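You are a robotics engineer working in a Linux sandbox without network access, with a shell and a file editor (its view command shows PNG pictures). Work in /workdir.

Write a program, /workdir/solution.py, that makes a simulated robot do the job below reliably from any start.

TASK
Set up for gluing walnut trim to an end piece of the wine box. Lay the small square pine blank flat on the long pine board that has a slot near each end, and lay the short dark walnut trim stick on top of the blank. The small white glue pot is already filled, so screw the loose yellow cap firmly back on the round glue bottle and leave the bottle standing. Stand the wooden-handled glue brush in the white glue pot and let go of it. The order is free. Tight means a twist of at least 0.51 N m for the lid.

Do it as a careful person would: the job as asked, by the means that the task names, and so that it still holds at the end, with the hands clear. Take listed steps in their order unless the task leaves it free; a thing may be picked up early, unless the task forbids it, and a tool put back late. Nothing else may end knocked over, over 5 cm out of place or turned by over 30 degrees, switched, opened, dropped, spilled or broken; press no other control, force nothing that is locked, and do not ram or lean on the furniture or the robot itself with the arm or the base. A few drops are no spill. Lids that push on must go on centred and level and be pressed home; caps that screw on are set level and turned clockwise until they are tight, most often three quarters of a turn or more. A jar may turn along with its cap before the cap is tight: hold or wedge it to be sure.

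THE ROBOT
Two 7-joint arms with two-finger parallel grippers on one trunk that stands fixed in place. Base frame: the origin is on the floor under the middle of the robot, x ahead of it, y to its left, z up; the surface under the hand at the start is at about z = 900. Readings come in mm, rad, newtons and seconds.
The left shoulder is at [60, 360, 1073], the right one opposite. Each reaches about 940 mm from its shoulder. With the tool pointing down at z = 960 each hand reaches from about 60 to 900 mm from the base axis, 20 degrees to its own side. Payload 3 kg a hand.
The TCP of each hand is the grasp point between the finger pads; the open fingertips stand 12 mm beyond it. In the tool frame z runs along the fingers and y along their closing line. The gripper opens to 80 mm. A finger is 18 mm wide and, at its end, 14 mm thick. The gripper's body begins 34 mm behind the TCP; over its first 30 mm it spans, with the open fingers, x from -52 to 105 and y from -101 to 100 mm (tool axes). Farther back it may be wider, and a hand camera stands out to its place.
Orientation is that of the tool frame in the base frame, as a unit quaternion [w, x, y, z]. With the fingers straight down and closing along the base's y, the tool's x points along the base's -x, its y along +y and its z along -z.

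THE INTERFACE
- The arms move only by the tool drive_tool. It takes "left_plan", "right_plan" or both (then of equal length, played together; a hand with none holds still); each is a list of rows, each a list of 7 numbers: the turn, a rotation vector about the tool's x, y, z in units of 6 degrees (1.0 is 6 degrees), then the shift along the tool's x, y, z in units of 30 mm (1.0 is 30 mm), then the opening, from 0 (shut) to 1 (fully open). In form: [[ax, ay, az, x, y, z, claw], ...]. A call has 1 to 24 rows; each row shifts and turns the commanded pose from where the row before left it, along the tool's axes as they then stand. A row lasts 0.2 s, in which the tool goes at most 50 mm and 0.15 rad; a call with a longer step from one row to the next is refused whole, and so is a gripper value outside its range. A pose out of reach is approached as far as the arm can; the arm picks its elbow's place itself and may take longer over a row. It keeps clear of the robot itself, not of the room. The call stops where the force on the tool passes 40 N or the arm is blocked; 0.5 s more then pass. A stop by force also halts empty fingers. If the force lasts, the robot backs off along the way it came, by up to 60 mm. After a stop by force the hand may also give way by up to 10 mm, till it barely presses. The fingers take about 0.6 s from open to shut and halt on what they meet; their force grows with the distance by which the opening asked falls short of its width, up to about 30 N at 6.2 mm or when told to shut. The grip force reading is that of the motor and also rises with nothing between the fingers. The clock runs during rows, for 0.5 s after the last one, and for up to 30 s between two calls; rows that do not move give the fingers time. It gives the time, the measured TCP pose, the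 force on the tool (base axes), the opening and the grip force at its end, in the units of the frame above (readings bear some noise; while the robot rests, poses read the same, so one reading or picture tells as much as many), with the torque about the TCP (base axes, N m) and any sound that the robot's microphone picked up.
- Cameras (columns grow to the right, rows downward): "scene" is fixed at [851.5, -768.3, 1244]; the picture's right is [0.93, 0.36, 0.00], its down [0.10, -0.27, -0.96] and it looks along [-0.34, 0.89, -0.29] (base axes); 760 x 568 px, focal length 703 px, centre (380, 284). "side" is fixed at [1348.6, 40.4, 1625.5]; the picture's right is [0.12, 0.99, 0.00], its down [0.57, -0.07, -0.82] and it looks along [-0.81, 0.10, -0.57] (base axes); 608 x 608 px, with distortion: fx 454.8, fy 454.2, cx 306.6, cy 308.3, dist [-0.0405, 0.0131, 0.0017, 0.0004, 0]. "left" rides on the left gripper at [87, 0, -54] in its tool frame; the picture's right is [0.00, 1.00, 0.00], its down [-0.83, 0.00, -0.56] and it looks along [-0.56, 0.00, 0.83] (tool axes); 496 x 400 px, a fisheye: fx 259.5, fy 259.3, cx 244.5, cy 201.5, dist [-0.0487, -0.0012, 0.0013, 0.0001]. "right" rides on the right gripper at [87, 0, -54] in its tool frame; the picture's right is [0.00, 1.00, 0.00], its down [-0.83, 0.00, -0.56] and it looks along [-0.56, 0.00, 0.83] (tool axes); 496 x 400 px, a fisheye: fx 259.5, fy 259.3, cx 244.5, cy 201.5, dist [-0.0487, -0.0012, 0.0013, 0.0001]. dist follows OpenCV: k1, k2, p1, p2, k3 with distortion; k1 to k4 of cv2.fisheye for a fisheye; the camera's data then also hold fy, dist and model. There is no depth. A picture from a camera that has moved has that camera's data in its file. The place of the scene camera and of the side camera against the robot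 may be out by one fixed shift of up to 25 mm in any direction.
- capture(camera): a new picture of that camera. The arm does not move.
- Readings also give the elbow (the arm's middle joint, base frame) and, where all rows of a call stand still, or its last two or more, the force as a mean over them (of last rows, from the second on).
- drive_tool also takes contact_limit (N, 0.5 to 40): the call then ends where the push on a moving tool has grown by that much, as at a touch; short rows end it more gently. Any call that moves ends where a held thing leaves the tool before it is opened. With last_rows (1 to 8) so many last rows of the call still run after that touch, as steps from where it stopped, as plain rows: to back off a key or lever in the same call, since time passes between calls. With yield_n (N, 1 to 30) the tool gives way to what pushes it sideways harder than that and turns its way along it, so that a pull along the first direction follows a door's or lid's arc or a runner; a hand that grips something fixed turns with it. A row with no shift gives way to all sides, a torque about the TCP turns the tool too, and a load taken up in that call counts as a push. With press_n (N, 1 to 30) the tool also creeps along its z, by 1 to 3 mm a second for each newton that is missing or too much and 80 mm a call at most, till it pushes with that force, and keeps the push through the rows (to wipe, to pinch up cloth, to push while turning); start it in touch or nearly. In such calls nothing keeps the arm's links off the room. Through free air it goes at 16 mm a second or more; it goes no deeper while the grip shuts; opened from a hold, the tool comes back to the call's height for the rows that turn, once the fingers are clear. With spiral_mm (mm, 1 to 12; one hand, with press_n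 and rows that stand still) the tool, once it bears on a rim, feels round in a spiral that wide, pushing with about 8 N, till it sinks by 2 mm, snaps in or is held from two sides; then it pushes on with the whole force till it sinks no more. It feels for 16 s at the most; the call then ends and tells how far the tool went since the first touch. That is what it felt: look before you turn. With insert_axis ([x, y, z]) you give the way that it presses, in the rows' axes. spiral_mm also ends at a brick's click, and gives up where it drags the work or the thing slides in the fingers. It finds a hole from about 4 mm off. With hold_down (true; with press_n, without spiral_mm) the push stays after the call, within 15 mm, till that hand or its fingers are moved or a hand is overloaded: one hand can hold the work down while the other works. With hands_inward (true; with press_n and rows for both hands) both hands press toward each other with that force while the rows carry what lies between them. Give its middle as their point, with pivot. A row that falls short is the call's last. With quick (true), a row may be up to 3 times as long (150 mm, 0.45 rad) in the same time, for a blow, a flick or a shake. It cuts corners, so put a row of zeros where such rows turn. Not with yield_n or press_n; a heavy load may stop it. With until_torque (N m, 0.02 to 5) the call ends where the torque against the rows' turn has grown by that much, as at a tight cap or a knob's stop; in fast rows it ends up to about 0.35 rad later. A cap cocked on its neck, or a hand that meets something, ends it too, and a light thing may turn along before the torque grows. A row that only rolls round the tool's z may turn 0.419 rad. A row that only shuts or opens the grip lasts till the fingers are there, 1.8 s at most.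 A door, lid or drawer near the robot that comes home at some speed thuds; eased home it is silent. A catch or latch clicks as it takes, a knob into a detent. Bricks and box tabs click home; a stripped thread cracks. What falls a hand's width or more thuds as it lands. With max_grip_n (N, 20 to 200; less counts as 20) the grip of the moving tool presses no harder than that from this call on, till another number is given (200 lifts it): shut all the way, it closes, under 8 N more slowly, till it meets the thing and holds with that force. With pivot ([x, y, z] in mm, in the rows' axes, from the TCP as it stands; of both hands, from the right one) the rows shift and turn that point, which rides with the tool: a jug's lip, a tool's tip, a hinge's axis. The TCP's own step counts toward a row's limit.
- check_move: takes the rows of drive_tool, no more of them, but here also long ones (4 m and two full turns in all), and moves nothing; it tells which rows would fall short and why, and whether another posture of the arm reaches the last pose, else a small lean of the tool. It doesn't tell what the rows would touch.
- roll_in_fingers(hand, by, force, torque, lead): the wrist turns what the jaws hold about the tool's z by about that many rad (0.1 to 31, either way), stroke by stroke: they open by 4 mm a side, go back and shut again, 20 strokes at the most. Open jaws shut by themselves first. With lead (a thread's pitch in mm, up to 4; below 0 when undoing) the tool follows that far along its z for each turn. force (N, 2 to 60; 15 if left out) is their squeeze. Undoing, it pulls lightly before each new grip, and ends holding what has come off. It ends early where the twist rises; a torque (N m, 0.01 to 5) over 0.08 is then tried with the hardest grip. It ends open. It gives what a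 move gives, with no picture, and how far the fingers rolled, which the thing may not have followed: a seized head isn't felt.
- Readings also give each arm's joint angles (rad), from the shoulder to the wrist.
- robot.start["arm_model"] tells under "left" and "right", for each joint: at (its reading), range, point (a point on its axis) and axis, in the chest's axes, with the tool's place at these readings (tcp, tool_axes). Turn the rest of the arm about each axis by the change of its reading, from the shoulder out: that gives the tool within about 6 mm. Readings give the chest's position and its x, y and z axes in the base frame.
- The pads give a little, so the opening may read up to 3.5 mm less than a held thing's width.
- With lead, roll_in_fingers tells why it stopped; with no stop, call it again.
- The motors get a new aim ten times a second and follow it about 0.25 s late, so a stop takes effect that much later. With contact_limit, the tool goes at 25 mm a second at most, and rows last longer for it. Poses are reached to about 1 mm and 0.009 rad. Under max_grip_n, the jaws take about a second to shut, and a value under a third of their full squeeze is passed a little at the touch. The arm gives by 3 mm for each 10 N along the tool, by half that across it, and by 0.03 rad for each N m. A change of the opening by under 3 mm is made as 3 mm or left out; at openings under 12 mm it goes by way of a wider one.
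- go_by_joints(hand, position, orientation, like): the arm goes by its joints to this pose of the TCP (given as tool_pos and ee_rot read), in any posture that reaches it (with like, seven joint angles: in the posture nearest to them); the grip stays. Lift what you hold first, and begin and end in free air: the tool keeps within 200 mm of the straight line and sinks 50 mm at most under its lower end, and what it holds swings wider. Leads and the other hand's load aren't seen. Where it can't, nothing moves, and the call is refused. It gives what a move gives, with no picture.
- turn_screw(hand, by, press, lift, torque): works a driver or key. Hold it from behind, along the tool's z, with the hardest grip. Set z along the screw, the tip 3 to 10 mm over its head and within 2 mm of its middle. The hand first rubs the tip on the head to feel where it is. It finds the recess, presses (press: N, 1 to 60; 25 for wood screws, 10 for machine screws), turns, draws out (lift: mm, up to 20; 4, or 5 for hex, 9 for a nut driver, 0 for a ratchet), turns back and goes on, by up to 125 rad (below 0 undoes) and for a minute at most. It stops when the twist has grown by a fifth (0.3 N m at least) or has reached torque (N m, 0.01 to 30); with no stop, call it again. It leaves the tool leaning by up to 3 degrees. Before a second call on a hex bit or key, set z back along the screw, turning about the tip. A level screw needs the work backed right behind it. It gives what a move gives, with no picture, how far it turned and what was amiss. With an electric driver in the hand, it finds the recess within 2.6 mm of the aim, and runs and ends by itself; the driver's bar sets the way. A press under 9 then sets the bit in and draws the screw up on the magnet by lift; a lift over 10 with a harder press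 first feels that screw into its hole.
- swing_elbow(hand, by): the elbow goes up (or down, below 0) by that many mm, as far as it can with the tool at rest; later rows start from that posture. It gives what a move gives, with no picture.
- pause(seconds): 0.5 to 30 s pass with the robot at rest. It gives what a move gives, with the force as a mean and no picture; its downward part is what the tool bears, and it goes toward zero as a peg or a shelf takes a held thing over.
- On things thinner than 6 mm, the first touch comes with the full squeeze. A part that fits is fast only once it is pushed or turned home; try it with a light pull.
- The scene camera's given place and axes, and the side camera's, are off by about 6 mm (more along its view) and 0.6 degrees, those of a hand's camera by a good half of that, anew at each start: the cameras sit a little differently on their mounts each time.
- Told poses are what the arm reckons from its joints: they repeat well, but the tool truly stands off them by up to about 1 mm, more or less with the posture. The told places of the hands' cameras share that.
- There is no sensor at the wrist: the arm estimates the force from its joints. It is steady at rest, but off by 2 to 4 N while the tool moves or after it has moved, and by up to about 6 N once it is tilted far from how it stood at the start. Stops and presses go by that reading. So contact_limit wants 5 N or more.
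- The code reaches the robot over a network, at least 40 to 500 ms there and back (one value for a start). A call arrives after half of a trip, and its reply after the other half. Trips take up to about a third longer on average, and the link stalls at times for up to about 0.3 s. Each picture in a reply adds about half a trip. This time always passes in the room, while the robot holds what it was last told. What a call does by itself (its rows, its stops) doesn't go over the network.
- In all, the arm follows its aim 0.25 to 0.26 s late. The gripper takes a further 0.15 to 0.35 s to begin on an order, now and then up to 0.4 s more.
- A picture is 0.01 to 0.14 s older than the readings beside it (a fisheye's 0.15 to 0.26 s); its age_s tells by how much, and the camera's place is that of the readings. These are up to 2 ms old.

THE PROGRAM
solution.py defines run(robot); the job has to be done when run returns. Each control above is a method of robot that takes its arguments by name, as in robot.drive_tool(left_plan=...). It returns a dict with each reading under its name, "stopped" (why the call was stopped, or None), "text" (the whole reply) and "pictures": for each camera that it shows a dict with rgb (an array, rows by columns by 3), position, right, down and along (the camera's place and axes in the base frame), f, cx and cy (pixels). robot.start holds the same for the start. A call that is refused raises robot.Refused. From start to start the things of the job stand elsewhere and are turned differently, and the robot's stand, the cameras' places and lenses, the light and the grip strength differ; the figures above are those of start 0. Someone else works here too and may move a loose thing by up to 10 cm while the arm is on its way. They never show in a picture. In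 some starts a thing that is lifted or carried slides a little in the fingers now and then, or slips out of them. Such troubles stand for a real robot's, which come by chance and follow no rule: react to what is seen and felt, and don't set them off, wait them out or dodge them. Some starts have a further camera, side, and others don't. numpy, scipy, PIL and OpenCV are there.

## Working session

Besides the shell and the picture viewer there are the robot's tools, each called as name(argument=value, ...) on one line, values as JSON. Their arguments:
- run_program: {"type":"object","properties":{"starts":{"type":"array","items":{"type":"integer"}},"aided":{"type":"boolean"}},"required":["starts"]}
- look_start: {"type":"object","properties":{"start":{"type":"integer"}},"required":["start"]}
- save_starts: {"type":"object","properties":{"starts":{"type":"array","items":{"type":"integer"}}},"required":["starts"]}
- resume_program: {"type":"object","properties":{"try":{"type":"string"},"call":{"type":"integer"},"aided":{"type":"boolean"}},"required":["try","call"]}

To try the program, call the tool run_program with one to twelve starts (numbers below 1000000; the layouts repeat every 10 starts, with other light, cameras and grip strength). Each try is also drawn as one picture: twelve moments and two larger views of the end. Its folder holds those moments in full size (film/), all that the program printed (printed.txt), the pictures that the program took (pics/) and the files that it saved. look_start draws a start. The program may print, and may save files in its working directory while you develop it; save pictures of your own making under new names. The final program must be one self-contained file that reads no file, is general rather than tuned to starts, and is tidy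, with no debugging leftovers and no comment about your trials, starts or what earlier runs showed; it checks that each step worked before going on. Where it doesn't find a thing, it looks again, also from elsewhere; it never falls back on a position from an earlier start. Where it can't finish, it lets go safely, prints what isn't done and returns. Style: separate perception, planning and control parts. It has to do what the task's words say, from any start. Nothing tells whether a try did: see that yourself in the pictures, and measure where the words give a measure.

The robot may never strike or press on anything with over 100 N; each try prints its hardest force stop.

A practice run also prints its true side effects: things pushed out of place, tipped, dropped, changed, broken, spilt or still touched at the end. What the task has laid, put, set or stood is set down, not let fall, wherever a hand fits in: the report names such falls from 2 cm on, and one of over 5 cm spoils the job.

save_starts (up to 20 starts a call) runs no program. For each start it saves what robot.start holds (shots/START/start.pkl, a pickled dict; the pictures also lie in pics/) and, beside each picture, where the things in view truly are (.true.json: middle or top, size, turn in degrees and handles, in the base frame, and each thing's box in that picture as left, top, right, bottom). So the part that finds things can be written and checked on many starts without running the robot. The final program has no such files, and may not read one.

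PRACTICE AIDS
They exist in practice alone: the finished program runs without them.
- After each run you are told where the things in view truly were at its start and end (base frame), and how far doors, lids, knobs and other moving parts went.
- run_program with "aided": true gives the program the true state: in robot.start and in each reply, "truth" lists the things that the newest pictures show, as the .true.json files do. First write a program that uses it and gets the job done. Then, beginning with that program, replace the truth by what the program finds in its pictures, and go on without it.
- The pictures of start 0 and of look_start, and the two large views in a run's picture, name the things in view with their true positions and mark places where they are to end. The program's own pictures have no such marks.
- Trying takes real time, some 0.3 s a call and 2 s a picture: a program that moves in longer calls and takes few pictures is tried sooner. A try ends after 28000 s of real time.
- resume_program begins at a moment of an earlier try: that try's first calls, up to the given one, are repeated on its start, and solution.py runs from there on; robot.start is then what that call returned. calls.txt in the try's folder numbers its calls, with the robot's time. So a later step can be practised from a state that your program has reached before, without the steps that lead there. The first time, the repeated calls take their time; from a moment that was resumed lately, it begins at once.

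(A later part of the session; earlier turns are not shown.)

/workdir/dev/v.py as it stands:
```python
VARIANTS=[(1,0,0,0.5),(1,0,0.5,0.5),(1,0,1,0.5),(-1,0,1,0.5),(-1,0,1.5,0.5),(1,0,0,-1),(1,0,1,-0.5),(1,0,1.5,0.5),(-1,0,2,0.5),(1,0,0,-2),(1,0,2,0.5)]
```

```bash
cd /workdir/dev; cat p9_job.py; cat dbg.py
```

```text
# ---------------------------------------------------------------- the job: its steps

ATTEMPTS = 4
TIGHT, FIRM = 0.51, 0.68


@dataclass(frozen=True)
class Step:
    """A part of the job: the things that it needs, how to do it, whether it is done and whether it may begin."""
    what: str
    names: tuple
    do: Callable
    done: Callable
    ready: Callable = lambda: True


class Job(Watcher):
    def __init__(self, robot):
        super().__init__(robot)
        self.bottle_home = None
        self.twist = 0.0

    def take(self, name, plans):
        """Grips a thing from above."""
        plan = self.approach(plans, name)
        self.rig.jaws(plan.hand, plan.stops["grip"].opening)
        self.go(plan, "above", pace=STEADY, within=1.5)
        self.watch(plan.hand, roughly=name)
        self.go(plan, "grip", pace=SLOW, within=0.8)
        self.grip(plan.hand, name, WIDTHS[self.things[name].name])
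        return plan

    def transfer(self, name, plans):
        """Picks a thing up and sets it down."""
        plan = self.take(name, plans)
        self.go(plan, "lift", "via", "over", pace=CAREFUL)
        self.watch(plan.hand, load=plan.stops["over"].load)
        plan = self.renewed(plan, "over")
        self.rig.move(plan.hand, plan["set"].raised(12), STEADY)
        self.go(plan, "set", pace=3, within=1.5)
        self.release(plan.hand, plan.stops["away"].opening)
        frame = plan["set"] @ plan["grip"].inverse() @ self.things[name].frame
        self.things[name] = replace(self.things[name], foot=frame.p, yaw=bearing(frame.R[:, 0]))
        self.go(plan, "away", pace=STEADY)
        self.withdraw(plan.hand)

    def make_room(self, find_plan, names):
        """Unless there is a plan already, moves one of the named things so that there is."""
        if find_plan():
            return
        for name in (name for name in names if name in self.things and self.things[name].name in WIDTHS):
            swings = (0, 60, -60, 120, -120) if name == "brush" else (0,)
            for place, swing in itertools.product(self.ways.spare_places(name), swings):
                place = replace(place, yaw=place.yaw + swing)
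                turns = (0, 40, -40, 80, -80) if name in ROUND else (0,)
                moves = self.ways.moves(name, [(partial(replace, place, yaw=place.yaw + by), abs(by) / 100) for by in turns])
                with self.space.supposing(**{name: place}):
                    helps = find_plan()
                if helps and self.best(moves):
                    if name == "bottle":
                        self.bottle_home = self.bottle_home or self.things[name]
                    return self.transfer(name, self.feasible(moves))
        raise Trouble("there is no room to work")

    def holdings(self, cappings):
        """The ways to hold the bottle that leave the other hand one of the `cappings`, the best pair first."""
        holders = [hand for hand in HANDS if self.best(cappings(other(hand)))]
        found = []
        for hold in itertools.islice(self.feasible(self.ways.bottle_holdings(holders)), 24):
            links, hand = np.split(self.planner.body(hold.hand, hold.postures["grip"]), [-len(HAND_HULL)])
            with self.space.supposing(holder=Balls(hand)):
                capping = self.best(cappings(other(hold.hand)), bodies={hold.hand: links})
            if capping:
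                found.append(replace(hold, cost=hold.cost + capping.cost))
            if len(found) == 8 or found and found[-1].cost < hold.cost + 1:
                break
        return sorted(found, key=lambda hold: hold.cost)

    def hold_bottle(self, cappings):
        """Holds the bottle with one hand and tells which hand is free."""
        hold = self.approach(self.holdings(cappings), "bottle")
        self.go(hold, "front", pace=STEADY, within=2)
        self.go(hold, "grip", pace=SLOW, within=1.2)
        self.grip(hold.hand, "bottle", SIZES["bottle"][0])
        self.things["holder"] = Balls(self.body(hold.hand)[-len(HAND_HULL):])
        return other(hold.hand)

    def cap_bottle(self):
        def can_turn():
            with self.space.supposing(cap=None):
                return self.holdings(self.ways.regrips)

        self.make_room(can_turn, ("bottle",))
        if "cap" in self.things:
            self.make_room(lambda: self.holdings(self.ways.cappings), ("cap",))
            plan = self.seat_cap(self.hold_bottle(self.ways.cappings))
        else:
            plan = self.approach(self.feasible(self.ways.regrips(self.hold_bottle(self.ways.regrips))), "bottle")
            self.go(plan, "over", pace=STEADY, within=1.0)
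        self.twist = self.screw(plan)
        self.let_go()
        self.check_bottle()

    def seat_cap(self, hand):
        """Fetches the cap and sets it level on the neck."""
        plan = self.take("cap", self.feasible(self.ways.cappings(hand)))
        self.go(plan, "lift", "near", pace=CAREFUL)
        self.watch(hand, "bottle", load=plan.stops["near"].load)
        plan = self.renewed(plan, "near")
        self.go(plan, "over", pace=STEADY, within=0.6)
        self.rig.move(hand, plan["seat"].raised(15), SLOW, 0.6)
        for spiral in ({}, {"spiral_mm": 5}, {"spiral_mm": 8}):
            self.rig.press(hand, 8, 8, **spiral)
            if self.rig.pose(hand).p[2] < plan["seat"].p[2] + 7:
                del self.held[hand], self.things["cap"]
                self.things["bottle"] = replace(self.things["bottle"], name="capped bottle")
                return plan
        raise Trouble("the cap does not go over the neck")

    def screw(self, plan):
        """Turns the seated cap clockwise, stroke by stroke, until it is tight; gives the twist reached."""
        hand, twists = plan.hand, [0.0]
        start = Pose(at_height(self.rig.pose(hand).p, plan["seat"].p[2] - 1), plan["seat"].R)
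        for _ in range(7):
            self.rig.jaws(hand, 52)
            self.rig.move(hand, start, STEADY, 1.2)
            if self.rig.jaws(hand, 0) < WIDTHS["cap"] - 4:
                raise Trouble("the cap is not on the neck")
            pose = self.rig.pose(hand)
            if self.rig.drive(hand, pose.line_to(pose.swung(UP, 15 - STROKE), 1, 4), press_n=8, until_torque=0.45):
                twists.append(self.rig.tighten(hand, FIRM))
            if max(twists) >= FIRM or len(twists) > 3:
                break
        self.rig.jaws(hand, 60)
        return max(twists)

    def check_bottle(self):
        """Looks whether the bottle has its cap on, and finds the cap if not."""
        bottle = self.things["bottle"]
        try:
            self.inspect("bottle")
        except Trouble:
            if "cap" in self.things:
                raise
            with self.space.supposing(bottle=replace(bottle, name="bottle"), cap=Thing("cap", bottle.foot)):
                self.inspect("bottle", "cap")
                found = self.things
            self.things.update(found)
            self.twist = 0.0

    def return_bottle(self):
        home = self.bottle_home
        places = [(partial(replace, self.things["bottle"], foot=home.foot, yaw=home.yaw + by), abs(by) / 20) for by in (0, -15, 15)]
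        self.transfer("bottle", self.feasible(self.ways.moves("bottle", places)))
        self.inspect("bottle")
        if np.linalg.norm(self.things["bottle"].foot - home.foot) < 25:
            self.bottle_home = None

    def drag(self, goal):
        plan = self.approach(self.feasible(self.ways.blank_drags(goal)), "blank")
        self.rig.jaws(plan.hand, plan.stops["touch"].opening)
        self.go(plan, "above", pace=STEADY, within=1.5)
        self.rig.move(plan.hand, plan["touch"].raised(5), SLOW, 1.5)
        self.rig.press(plan.hand, 7)
        pose = self.rig.pose(plan.hand)
        via, end = (Pose(at_height(plan[name].p, pose.p[2]), plan[name].R) for name in ("via", "end"))
        if self.rig.drive(plan.hand, pose.line_to(via, 9, 3) + via.line_to(end, 9, 3) + [end] * 2, press_n=7):
            raise Trouble("the blank does not slide")
        self.things["blank"] = goal
        self.rig.move(plan.hand, self.rig.pose(plan.hand).raised(25), SLOW, 12)
        self.rig.jaws(plan.hand, 80)
        self.go(plan, "away")
        self.watch(plan.hand, "blank")
        self.withdraw(plan.hand)

    def edge_place(self):
        """The place at the bench's edge that the blank is best dragged to, to be laid from there."""
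        found = []
        for taking in itertools.islice(self.feasible(self.ways.edge_takings()), 60):
            hand, place, side, roll = taking.draft.args
            with self.space.supposing(blank=place):
                laying = self.best(self.ways.blank_layings([hand], [side], [roll]))
            dragging = laying and self.best(self.ways.blank_drags(place))
            if dragging:
                found.append((taking.cost + laying.cost + dragging.cost, place))
            if len(found) == 8:
                break
        return min(found, key=lambda entry: entry[0])[1] if found else None

    def lay_blank(self):
        if self.things["blank"].foot[2] < BENCH + 2:
            self.lift_blank()
        blank, board = self.things["blank"], self.things["board"]
        centred = Thing("blank", board.top, blank.yaw + wrap(board.yaw - blank.yaw, 90))
        if blank.foot[2] > BENCH + 2 and not self.lies_on("blank", "board", 12, 7) and self.best(self.ways.blank_drags(centred)):
            self.drag(centred)
            self.inspect("board", "blank")

    def lift_blank(self):
        """The blank is too wide for the jaws, so it is slid over the bench's edge and taken by its faces."""
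        if not self.best(self.ways.blank_layings()):
            self.make_room(self.edge_place, ("trim", "cap", "brush", "bottle"))
            self.drag(self.edge_place())
        plan = self.approach(self.feasible(self.ways.blank_layings()), "blank", measure=False)
        self.rig.jaws(plan.hand, plan.stops["grip"].opening)
        self.go(plan, "front", pace=STEADY, within=1.5)
        self.go(plan, "grip", pace=4, within=1.0)
        self.grip(plan.hand, "blank", WIDTHS["blank"])
        self.go(plan, "lift", "tipping", "tipped", pace=STEADY)
        self.go(plan, "via", "over", pace=CAREFUL)
        self.watch(plan.hand, load=plan.stops["over"].load)
        plan = self.renewed(plan, "over")
        self.rig.move(plan.hand, plan["set"].raised(10), STEADY)
        self.go(plan, "set", pace=3, within=1.5)
        self.release(plan.hand, 45)
        self.rig.jaws(plan.hand, 80)
        self.things["blank"] = replace(self.things["blank"], foot=self.things["board"].top, yaw=self.things["board"].yaw)
        self.go(plan, "steep", pace=8, within=1.5)
        self.go(plan, "low", "out", pace=3, within=1.5)
        self.go(plan, "away", pace=STEADY)
        self.withdraw(plan.hand)
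        self.inspect("board", "blank")

    def lay_trim(self):
        self.make_room(lambda: self.best(self.ways.trim_layings()), ("trim", "bottle"))
        self.transfer("trim", self.feasible(self.ways.trim_layings()))
        self.inspect("blank", "trim")

    def stand_brush(self):
        self.make_room(lambda: self.best(self.ways.brush_standings()), ("brush", "bottle"))
        plan = self.take("brush", self.feasible(self.ways.brush_standings()))
        hand, axis = plan.hand, plan["grip"].R.T @ heading(self.things["brush"].yaw)
        dip = -np.degrees(np.arcsin((self.rig.pose(hand).R @ axis)[2]))
        self.go(plan, "lift", "turning", "turned", pace=CAREFUL)
        self.watch(hand, load=plan.stops["turned"].load)
        plan = self.renewed(plan, "turned")
        self.go(plan, "tipped", "near", pace=CAREFUL)
        self.go(plan, "over", pace=STEADY, within=1.0)
        upright = plan["set"].swung(np.cross(UP, -plan["set"].R[:, 2]), dip)
        rim = SIZES["pot"][2] - POT_FLOOR
        floor = self.rig.touch_down(hand, upright, [rim + 4, rim - 3], np.arange(4.5, -5, -1.0))
        if floor is None or floor > 3:
            raise Trouble("the brush does not come down on the pot's floor")
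        self.rig.move(hand, upright.raised(floor + 1.2), SLOW, 0.6)
        self.rig.ease_open(hand)
        self.release(hand, plan.stops["away"].opening)
        self.things["brush"] = Thing("upright brush", self.things["pot"].foot + UP * POT_FLOOR)
        self.go(plan, "away", pace=8)
        self.withdraw(plan.hand)
        self.check_brush()

    def check_brush(self):
        pot = self.things["pot"]
        if sum(handle_shows(view, pot) for view in self.views_round(pot.top)) < 2:
            self.things["brush"] = Thing("brush", pot.foot)
            self.inspect("brush", "pot")

    def let_go(self):
        """Puts back what is still carried, the way it came, and takes the hands clear, the upper one first."""
        for hand in sorted(HANDS, key=lambda hand: ("holder" in self.things and self.held.get(hand) == "bottle")):
            name = self.held.get(hand)
            if name and self.rig.jaws(hand, 0, 4) < 4:
                self.things[name] = replace(self.things[name], foot=at_height(self.rig.pose(hand).p, BENCH))
            elif name:
                while self.trails[hand]:
                    self.rig.move(hand, self.trails[hand].pop(), STEADY, 2.5)
            if self.rig.claws[hand] == 0:
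                self.release(hand, self.openings[hand])
            if not self.held:
                self.things.pop("holder", None)
            self.withdraw(hand)
            if self.held:
                self.rest(hand)

    def lies_on(self, name, base, along, across):
        offset = self.things[base].frame.local(self.things[name].foot) - UP * SIZES[base][2]
        return bool((np.abs(offset) < [along, across, 2]).all())

    def steps(self):
        blank_laid = partial(self.lies_on, "blank", "board", 30, 16)
        return [Step("screwing the cap tight", ("bottle", "cap"), self.cap_bottle, lambda: self.twist >= TIGHT),
                Step("putting the bottle back", ("bottle",), self.return_bottle, lambda: self.bottle_home is None),
                Step("laying the blank on the board", ("board", "blank"), self.lay_blank, blank_laid),
                Step("laying the trim on the blank", ("board", "blank", "trim"), self.lay_trim,
                     partial(self.lies_on, "trim", "blank", 15, 15), blank_laid),
                Step("standing the brush in the pot", ("pot", "brush"), self.stand_brush,
                     lambda: self.things["brush"].name == "upright brush")]

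    def is_done(self, step):
        return not self.missing.intersection(step.names) and step.done()

    def check(self, names):
        """Looks again at the named things."""
        if "bottle" in names:
            self.check_bottle()
        if "brush" in names and self.things["brush"].name == "upright brush":
            self.check_brush()
        due = [name for name in names if name in self.things and name != "bottle" and self.things[name].name in OUTLINES]
        while due:
            together = [name for name in due if np.linalg.norm(self.things[name].foot - self.things[due[0]].foot) < 100]
            self.inspect(*together)
            due = [name for name in due if name not in together]

    def attempt(self, step):
        """Tries a step until it is done, clearing up and looking again after any trouble."""
        troubled = False
        for _ in range(ATTEMPTS):
            try:
                if troubled:
                    self.let_go()
                    self.check(step.names)
                troubled = False
                if step.done() or not step.ready():
                    return
                step.do()
            except Trouble as trouble:
                print(f"While {step.what}: {trouble}.")
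                troubled = True
        self.let_go()

    def work(self):
        self.survey()
        for _ in range(2):
            for step in self.steps():
                if not self.missing.intersection(step.names):
                    self.attempt(step)
            self.check([name for name in THINGS if name not in self.missing])
            if all(map(self.is_done, self.steps())):
                return


def run(robot):
    job = Job(robot)
    try:
        job.work()
    except Trouble as trouble:
        print(f"Stopped: {trouble}.")
        job.let_go()
    for step in job.steps():
        if not job.is_done(step):
            print(f"Not done: {step.what}.")
import pickle as _pk, time as _tm, traceback as _tb
_NAMES=dict(blank='square pine blank',board='slotted pine board',trim='short walnut trim',bottle='round glue bottle',cap='lid',brush='glue brush',pot='glue pot')
_run=run
GUARD=2600
def run(robot):
    np.set_printoptions(precision=1,suppress=True,linewidth=170)
    log=open('log.txt','w'); truth={}; inh={}; pics=[]; S={}; t0=_tm.time()
    def L(*a): print(f"{S['job'].rig.readings['t']:6.1f}" if 'job' in S else '',*a,file=log,flush=True)
    def wrapm(cls,name,before=None,after=None):
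        f=getattr(cls,name)
        def g(self,*a,**k):
            if before: before(self,*a,**k)
            try: r=f(self,*a,**k)
            except Trouble as e:
                if not getattr(e,'told',0): e.told=1; L('!! TROUBLE in',name,e,'pic',len(pics)-1,'call',S['n'])
                raise
            if after: after(self,r,*a,**k)
            return r
        setattr(cls,name,g)
    def called(rig,r,c,**a):
        S['n']=S.get('n',0)+1
        for x in r.get('truth') or []:
            for k,v in _NAMES.items():
                if x['name']==v and 'centre' in x:
                    o=truth.get(k); j=S.get('job'); h=next((h for h,n in j.held.items() if n==k),None) if j else None
                    if h and k!='bottle' or h and 'holder' not in j.things:
                        P=rig.pose(h); rel=P.local(np.array(x['centre'],float)); 
                        ax=np.degrees(np.arccos(np.clip(P.R[2]@inh[k][1],-1,1)))-x['tilt'] if k in inh else 0
                        if k not in inh: inh[k]=[rel,P.R[2].copy(),0]
                        elif np.linalg.norm(rel-inh[k][0])>2.2 or abs(ax-inh[k][2])>1.5: L('   INHAND',k,'moved',rel-inh[k][0],'tilt off %.1f'%ax,x['centre'],x['yaw'],x['tilt']); inh[k][0]=rel; inh[k][2]=ax
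                    else:
                        was=inh.pop(k,None)
                        if o and (was or np.linalg.norm(np.subtract(o['centre'],x['centre']))>2.5 or abs(o['tilt']-x['tilt'])>1): L('   truth',k,x['centre'],x['yaw'],x['tilt'])
                    truth[k]=x
        if c=='capture':
            j=S['job']; pics.append((a['camera'],r['pictures'][a['camera']],rig.width(a['camera']),dict(truth),rig.readings['t'],{k:(t.name,t.foot,t.yaw) for k,t in j.things.items() if k in THINGS}))
        if r.get('stopped'): L('   stopped:',r['stopped'][:150])
        if 'hear' in r['text'] or 'sound' in r['text'].lower(): L('   text:',r['text'][-200:].replace('\n',' '))
    def guard(*a,**k):
        if _tm.time()-t0>GUARD: raise RuntimeError('time guard')
    wrapm(Rig,'call',before=guard,after=called); wrapm(Planner,'follow',before=guard)
    wrapm(Rig,'swing',after=lambda g,r,h,p,q:r or L('  swing refused',h,g.posture(h).round(2).tolist(),q.round(2).tolist(),g.pose(h).p,p.p,g.pose(other(h)).p))
    def st(rig,h): return f"p={rig.pose(h).p} w={rig.width(h)} F={rig.readings[h+'_ft_force']}"
    def err(j,k):
        t=j.things[k]; s=f"{k} {t.foot} {t.yaw:.0f} s{t.score:.2f}"
        if k in truth: s+=f" err {(t.foot-truth[k]['centre'])[:2]} {wrap(t.yaw-truth[k]['yaw'],180) if k not in ROUND else 0:.0f}"
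        return s
    def d(p): return 'NONE' if p is None else f"{p.hand} c{p.cost:.1f} "+getattr(getattr(p.draft,'func',None),'__name__','')+' '+' '.join(str((a.yaw,a.lean,a.opening,a.along)) if isinstance(a,Grip) else f'{a:.0f}' if isinstance(a,(int,float)) else '' for a in p.draft.args[1:])
    wrapm(Job,'__init__',after=lambda j,r,*a:S.update(job=j))
    def surveyed(j,r):
        S['survey']=len(pics); L('survey',len(pics),'views, real',round(_tm.time()-t0),'call',S['n'],j.space.bench.front.p,[m.p for m in j.rig.mounts.values()])
        for k in j.things: L('  ',err(j,k))
    wrapm(Job,'survey',after=surveyed)
    for n in ('cap_bottle','check','return_bottle','lay_blank','lay_trim','stand_brush','let_go','transfer','drag','inspect','sweep','check_brush','seat_cap','screw'):
        if hasattr(Job,n): wrapm(Job,n,before=lambda j,*a,n=n,**k:L('==',n,[x for x in a if isinstance(x,str)],'call',S['n'],'pic',len(pics),'real',round(_tm.time()-t0)))
    wrapm(Job,'inspect',after=lambda j,r,*a,**k:[L('  ',err(j,n)) for n in a])
    wrapm(Job,'begin',after=lambda j,r,*a,**k:(r is None or len(r.stops)>2) and L('  begin',d(r)))
    wrapm(Job,'onward',after=lambda j,r,p,a:r is None and L('  onward fails',a,d(p),j.rig.posture(p.hand).round(2),p.postures[a].round(2)))
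    wrapm(Job,'travel',after=lambda j,r,h,g:r or L('  no route',h))
    def watched(j,r,h,exactly=None,*a,**k):
        if exactly: L('  watch pic',len(pics)-1,err(j,exactly))
        for n,(_,foot,_) in pics[-1][5].items():
            if np.linalg.norm(j.things[n].foot-foot)>6: L('  NOTED pic',len(pics)-1,err(j,n))
    wrapm(Job,'watch',after=watched)
    wrapm(Job,'go',after=lambda j,r,p,*n,**k:len(p.stops)>3 and L('  at',n[-1],st(j.rig,p.hand)))
    wrapm(Job,'grip',after=lambda j,r,h,n,w:L('  grip',n,j.rig.width(h),j.rig.readings[h+'_grasp_force']))
    wrapm(Rig,'press',after=lambda g,r,h,*a,**k:L('  press',k,st(g,h)))
    wrapm(Rig,'touch_down',after=lambda g,r,h,p,*a:L('  touch',r and round(r,1),'gap',np.array(g.pose(h).gap(p)).round(2).tolist()))
    wrapm(Rig,'ease_open',before=lambda g,h:L('  ease',st(g,h),truth.get('brush')),after=lambda g,r,h:L('  eased',truth.get('brush')))
    wrapm(Rig,'twist',after=lambda g,r,h,*a:L('  twist %.2f'%r,'yaw %.0f'%bearing(g.pose(h).R[:,0]),st(g,h)))
    try: _run(robot)
    except Exception: L(_tb.format_exc()); print(_tb.format_exc()[-700:])
    j=S['job']; b=j.space.bench
    L('end real',round(_tm.time()-t0),'twist',j.twist)
    _pk.dump(dict(start={k:v for k,v in robot.start.items() if k!='pictures'},pics=pics,n=S.get('survey'),mounts={h:(m.p,m.R) for h,m in j.rig.mounts.items()},
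        bench=b and (b.front.p,b.front.R,b.grid.origin,b.grid.cell,b.grid.shape,b.bare,b.heights)),open('state.pkl','wb'))
```

```bash
cd /workdir/dev; cat st.py fj.py lib.py ed.py; cat /tmp/v.py /tmp/o.py /tmp/f.py; ls /workdir/runs | tail -40
```

```text
from lib import *
import pickle
class St:
    """state of a dbg run: views, truth, bench"""
    def __init__(s,run):
        S=s.S=pickle.load(open(f'/workdir/runs/{run}/state.pkl','rb'))
        s.mounts={h:Pose(*m) for h,m in S['mounts'].items()}; s.n=S['n']; s.pics=S['pics']; s.start=S['start']
        b=S['bench']; s.bench=Bench(Pose(b[0],b[1]),Grid(b[2],b[3],b[4]),b[5],b[6])
    def view(s,i): p=s.pics[i]; return View(p[0],p[1],p[2],s.mounts)
    def known(s,i): return {k:Thing(*v) for k,v in s.pics[i][5].items()}
    def truth(s,i,k,name=None):
        t=s.pics[i][3][k]; c=np.array(t['centre'],float); name=name or k
        return Thing(name,c-UP*SIZES[k][2]/2,t['yaw'])
    def planner(s,i):
        chest=Pose(np.array(s.start["chest position"],float),np.array(s.start["chest axes"],float).T)
        P=Planner({h:Arm(s.start['arm_model'][h],chest) for h in HANDS}); P.space=Space(s.bench,s.known(i)); return P
def crop(v,p,r=70,k=4,cue=None):
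    u=v.project(np.array([p]))[0]; im=v.rgb if cue is None else np.dstack([np.clip(v.cues[cue]/CUE_SCALE*255,0,255)]*3)
    return cv2.resize(cv2.getRectSubPix(np.ascontiguousarray(im,np.float32),(2*r,2*r),tuple(map(float,u))),None,fx=k,fy=k,interpolation=cv2.INTER_CUBIC)
def edge_scores(views,t):
    return np.array([np.nanmean(np.clip(p[:,0]-p[:,1],-.5,1)) if np.isfinite(p).any() else np.nan for p in profiles(views,t,np.array([-2.2,2.2]))]).round(2).tolist()
"""offline Job on a saved layout (no robot)"""
from data import *
from st import St, crop, edge_scores
class Fake:
    Refused=RuntimeError
    def __init__(s,start): s.start=start
def job_of(start,bench,things):
    J=Job(Fake(start)); J.planner.space=Space(bench,things); J.missing=set()
    for h in HANDS: J.rig.readings[h+'_joint angles']=J.rests[h]
    def transfer(name,plans):
        p=next(plans); fr=p["set"]@p["grip"].inverse()@J.things[name].frame
        J.things[name]=replace(J.things[name],foot=fr.p,yaw=bearing(fr.R[:,0])); print('   moved',name,fr.p,d(p),flush=True)
    J.transfer=transfer
    return J
def layout(i):
    st,pics,n=pickle.load(open(RUNS[i],'rb')); T=truths(pics[-1][3]); f=f'/tmp/bench{i}.pkl'
    b=pickle.load(open(f,'rb')) if os.path.exists(f) else bench_of(i,load(i)[1])
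    return job_of(st,b,T)
def from_run(run,i=None):
    s=St(run); i=s.n if i is None else i; K=s.known(min(i,len(s.pics)-1))
    for k in THINGS:
        if k not in K and i==s.n: K[k]=s.truth(i-1,k)
    return job_of(s.start,s.bench,K)
def d(p): return 'NONE' if p is None else f"{p.hand} c{p.cost:.1f} "+' '.join(str((a.yaw,a.lean,a.opening,a.along)) if isinstance(a,Grip) else f'{a:.0f}' if isinstance(a,(int,float)) else '' for a in p.draft.args[1:])
import os,glob,pickle,time,sys
_d=os.path.dirname(os.path.abspath(__file__))
for _f in sorted(glob.glob(_d+'/p[0-9]*.py')): exec(compile(open(_f).read(),_f,'exec'))
np.set_printoptions(precision=1,suppress=True,linewidth=170)
def save(name,ims,n=3,k=1):
    ims=[np.clip(i,0,255).astype(np.uint8) for i in ims]; ims=[np.dstack([i]*3) if i.ndim==2 else i[:,:,::-1] for i in ims]
    H=max(i.shape[0] for i in ims); W=max(i.shape[1] for i in ims)
    ims=[cv2.copyMakeBorder(np.ascontiguousarray(i),0,H-i.shape[0]+3,0,W-i.shape[1]+3,0) for i in ims]
    while len(ims)%n: ims.append(ims[0]*0)
    im=np.vstack([np.hstack(ims[i:i+n]) for i in range(0,len(ims),n)])
    cv2.imwrite(name,cv2.resize(im,None,fx=k,fy=k,interpolation=cv2.INTER_AREA if k<1 else cv2.INTER_LINEAR))
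def sub(f,a,b,n=1):
    f='/workdir/dev/'+f; s=open(f).read(); assert s.count(a)==n,(f,a,s.count(a)); open(f,'w').write(s.replace(a,b))
def between(f,a,b,new):
    f='/workdir/dev/'+f; s=open(f).read(); i=s.index(a); j=s.index(b,i) if b else len(s); open(f,'w').write(s[:i]+new+s[j:])
import sys; sys.path.insert(0,'/workdir/dev')
from st import *
ims=[]; C={}
for a in sys.argv[2:]:
    r,i=a.split(':'); r=r if '_' in r else f'023_start{r}'; s=C.setdefault(r,None) or St(r); C[r]=s; i=int(i); v=s.view(i); im=v.rgb.astype(np.float32)
    im[v.clear==0]*=.75
    for k,t in s.known(i).items():
        if t.name in OUTLINES:
            for e in OUTLINES[t.name]:
                for u in v.project(t.frame.carry(e.points)):
                    if abs(u).max()<1000: cv2.circle(im,tuple(int(x) for x in u),1,(255,0,0),-1)
    cv2.putText(im,a,(5,390),0,.5,(0,255,0)); ims.append(im)
save('/tmp/a.png',ims,int(sys.argv[1]))
import sys; sys.path.insert(0,'/workdir/dev'); sys.path.insert(0,'/tmp')
from fj import *
from m2 import draw
ims=[]
for r in sys.argv[1:]:
    r=r if '_' in r else f'023_start{r}'
    s=St(r); J=from_run(r); g=s.bench.grid
    views=[s.view(i) for i in range(min(s.n,34))]
    G=Grid(g.origin,2.5,(g.shape[0]*2,g.shape[1]*2)); pts=G.points(900)
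    tot=np.zeros(pts.shape); W=np.zeros(pts.shape[:2])
    for v in views:
        rgb,seen=v.sample(pts); rays=v.pose.p-pts; w=seen*(rays[...,2]*200/(rays**2).sum(-1))**12; tot+=rgb*w[...,None]; W+=w
    a=(tot/(W[...,None]+1e-30)); b=draw(J.planner)[::-1,::-1].copy()
    for v in views: cv2.circle(b,tuple(int(x) for x in G.index(v.pose.p)[::-1]),3,(255,0,255),-1)
    c=np.mean([t.foot for t in J.things.values()],0); i,j=G.index(c).astype(int); sl=np.s_[max(i-190,0):i+190,max(j-280,0):j+230]
    ims+=[a[sl][::-1,::-1],b[sl][::-1,::-1]]
save('/tmp/a.png',ims,4 if len(ims)>4 else 2,1 if len(ims)>4 else 1.4)
import sys; sys.path.insert(0,'/workdir/dev')
from fj import *
def test(J):
    W=J.ways
    def T(what,f):
        t=time.time()
        try: r=f()
        except Trouble as e: r='TROUBLE '+str(e)
        print(' ',what,r,'%.0fs'%(time.time()-t),flush=True)
    def cap():
        def can_turn():
            with J.space.supposing(cap=None): return J.holdings(W.regrips)
        J.make_room(can_turn,("bottle",)); J.make_room(lambda: J.holdings(W.cappings),("cap",))
        h=J.holdings(W.cappings)[0]; links,hand=np.split(J.planner.body(h.hand,h.postures['grip']),[-6])
        with J.space.supposing(holder=Balls(hand)): c=J.best(W.cappings(other(h.hand)),{h.hand:links})
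        return d(h)+' | '+d(c)
    home=J.things['bottle']; T('cap',cap); J.things.pop('cap'); J.things['bottle']=replace(home,name='capped bottle')
    def blank():
        s=''
        if not J.best(W.blank_layings()):
            J.make_room(J.edge_place,("trim","cap","brush","bottle")); p=J.edge_place(); s=f'{p.foot} '+d(J.best(W.blank_drags(p)))+' | '; J.things['blank']=p
        return s+d(J.best(W.blank_layings()))
    T('blank',blank); J.things['blank']=Thing('blank',J.things['board'].top,J.things['board'].yaw)
    def trim(): J.make_room(lambda: J.best(W.trim_layings()),("trim","bottle")); return d(J.best(W.trim_layings()))
    T('trim',trim); J.things['trim']=Thing('trim',J.things['blank'].top,J.things['board'].yaw)
    def brush(): J.make_room(lambda: J.best(W.brush_standings()),("brush","bottle")); return d(J.best(W.brush_standings()))
    T('brush',brush)
if __name__=='__main__':
  for a in sys.argv[1:]:
    print('==',a); test(layout(int(a)) if len(a)==1 else from_run(a))
011_start19
012_start20
012_start23
013_start20
013_start23
013_start25
013_start27
013_start28
014_start20
015_start20
016_start20
017_start20
018_start27
019_start20
020_start27
021_start27
022_start20
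023_start30
023_start31
023_start32
023_start33
023_start34
023_start35
023_start36
023_start37
023_start38
023_start39
024_start40
024_start41
024_start42
024_start43
024_start44
024_start45
024_start46
024_start47
024_start48
024_start49
024_start52
025_start44
026_start44
```

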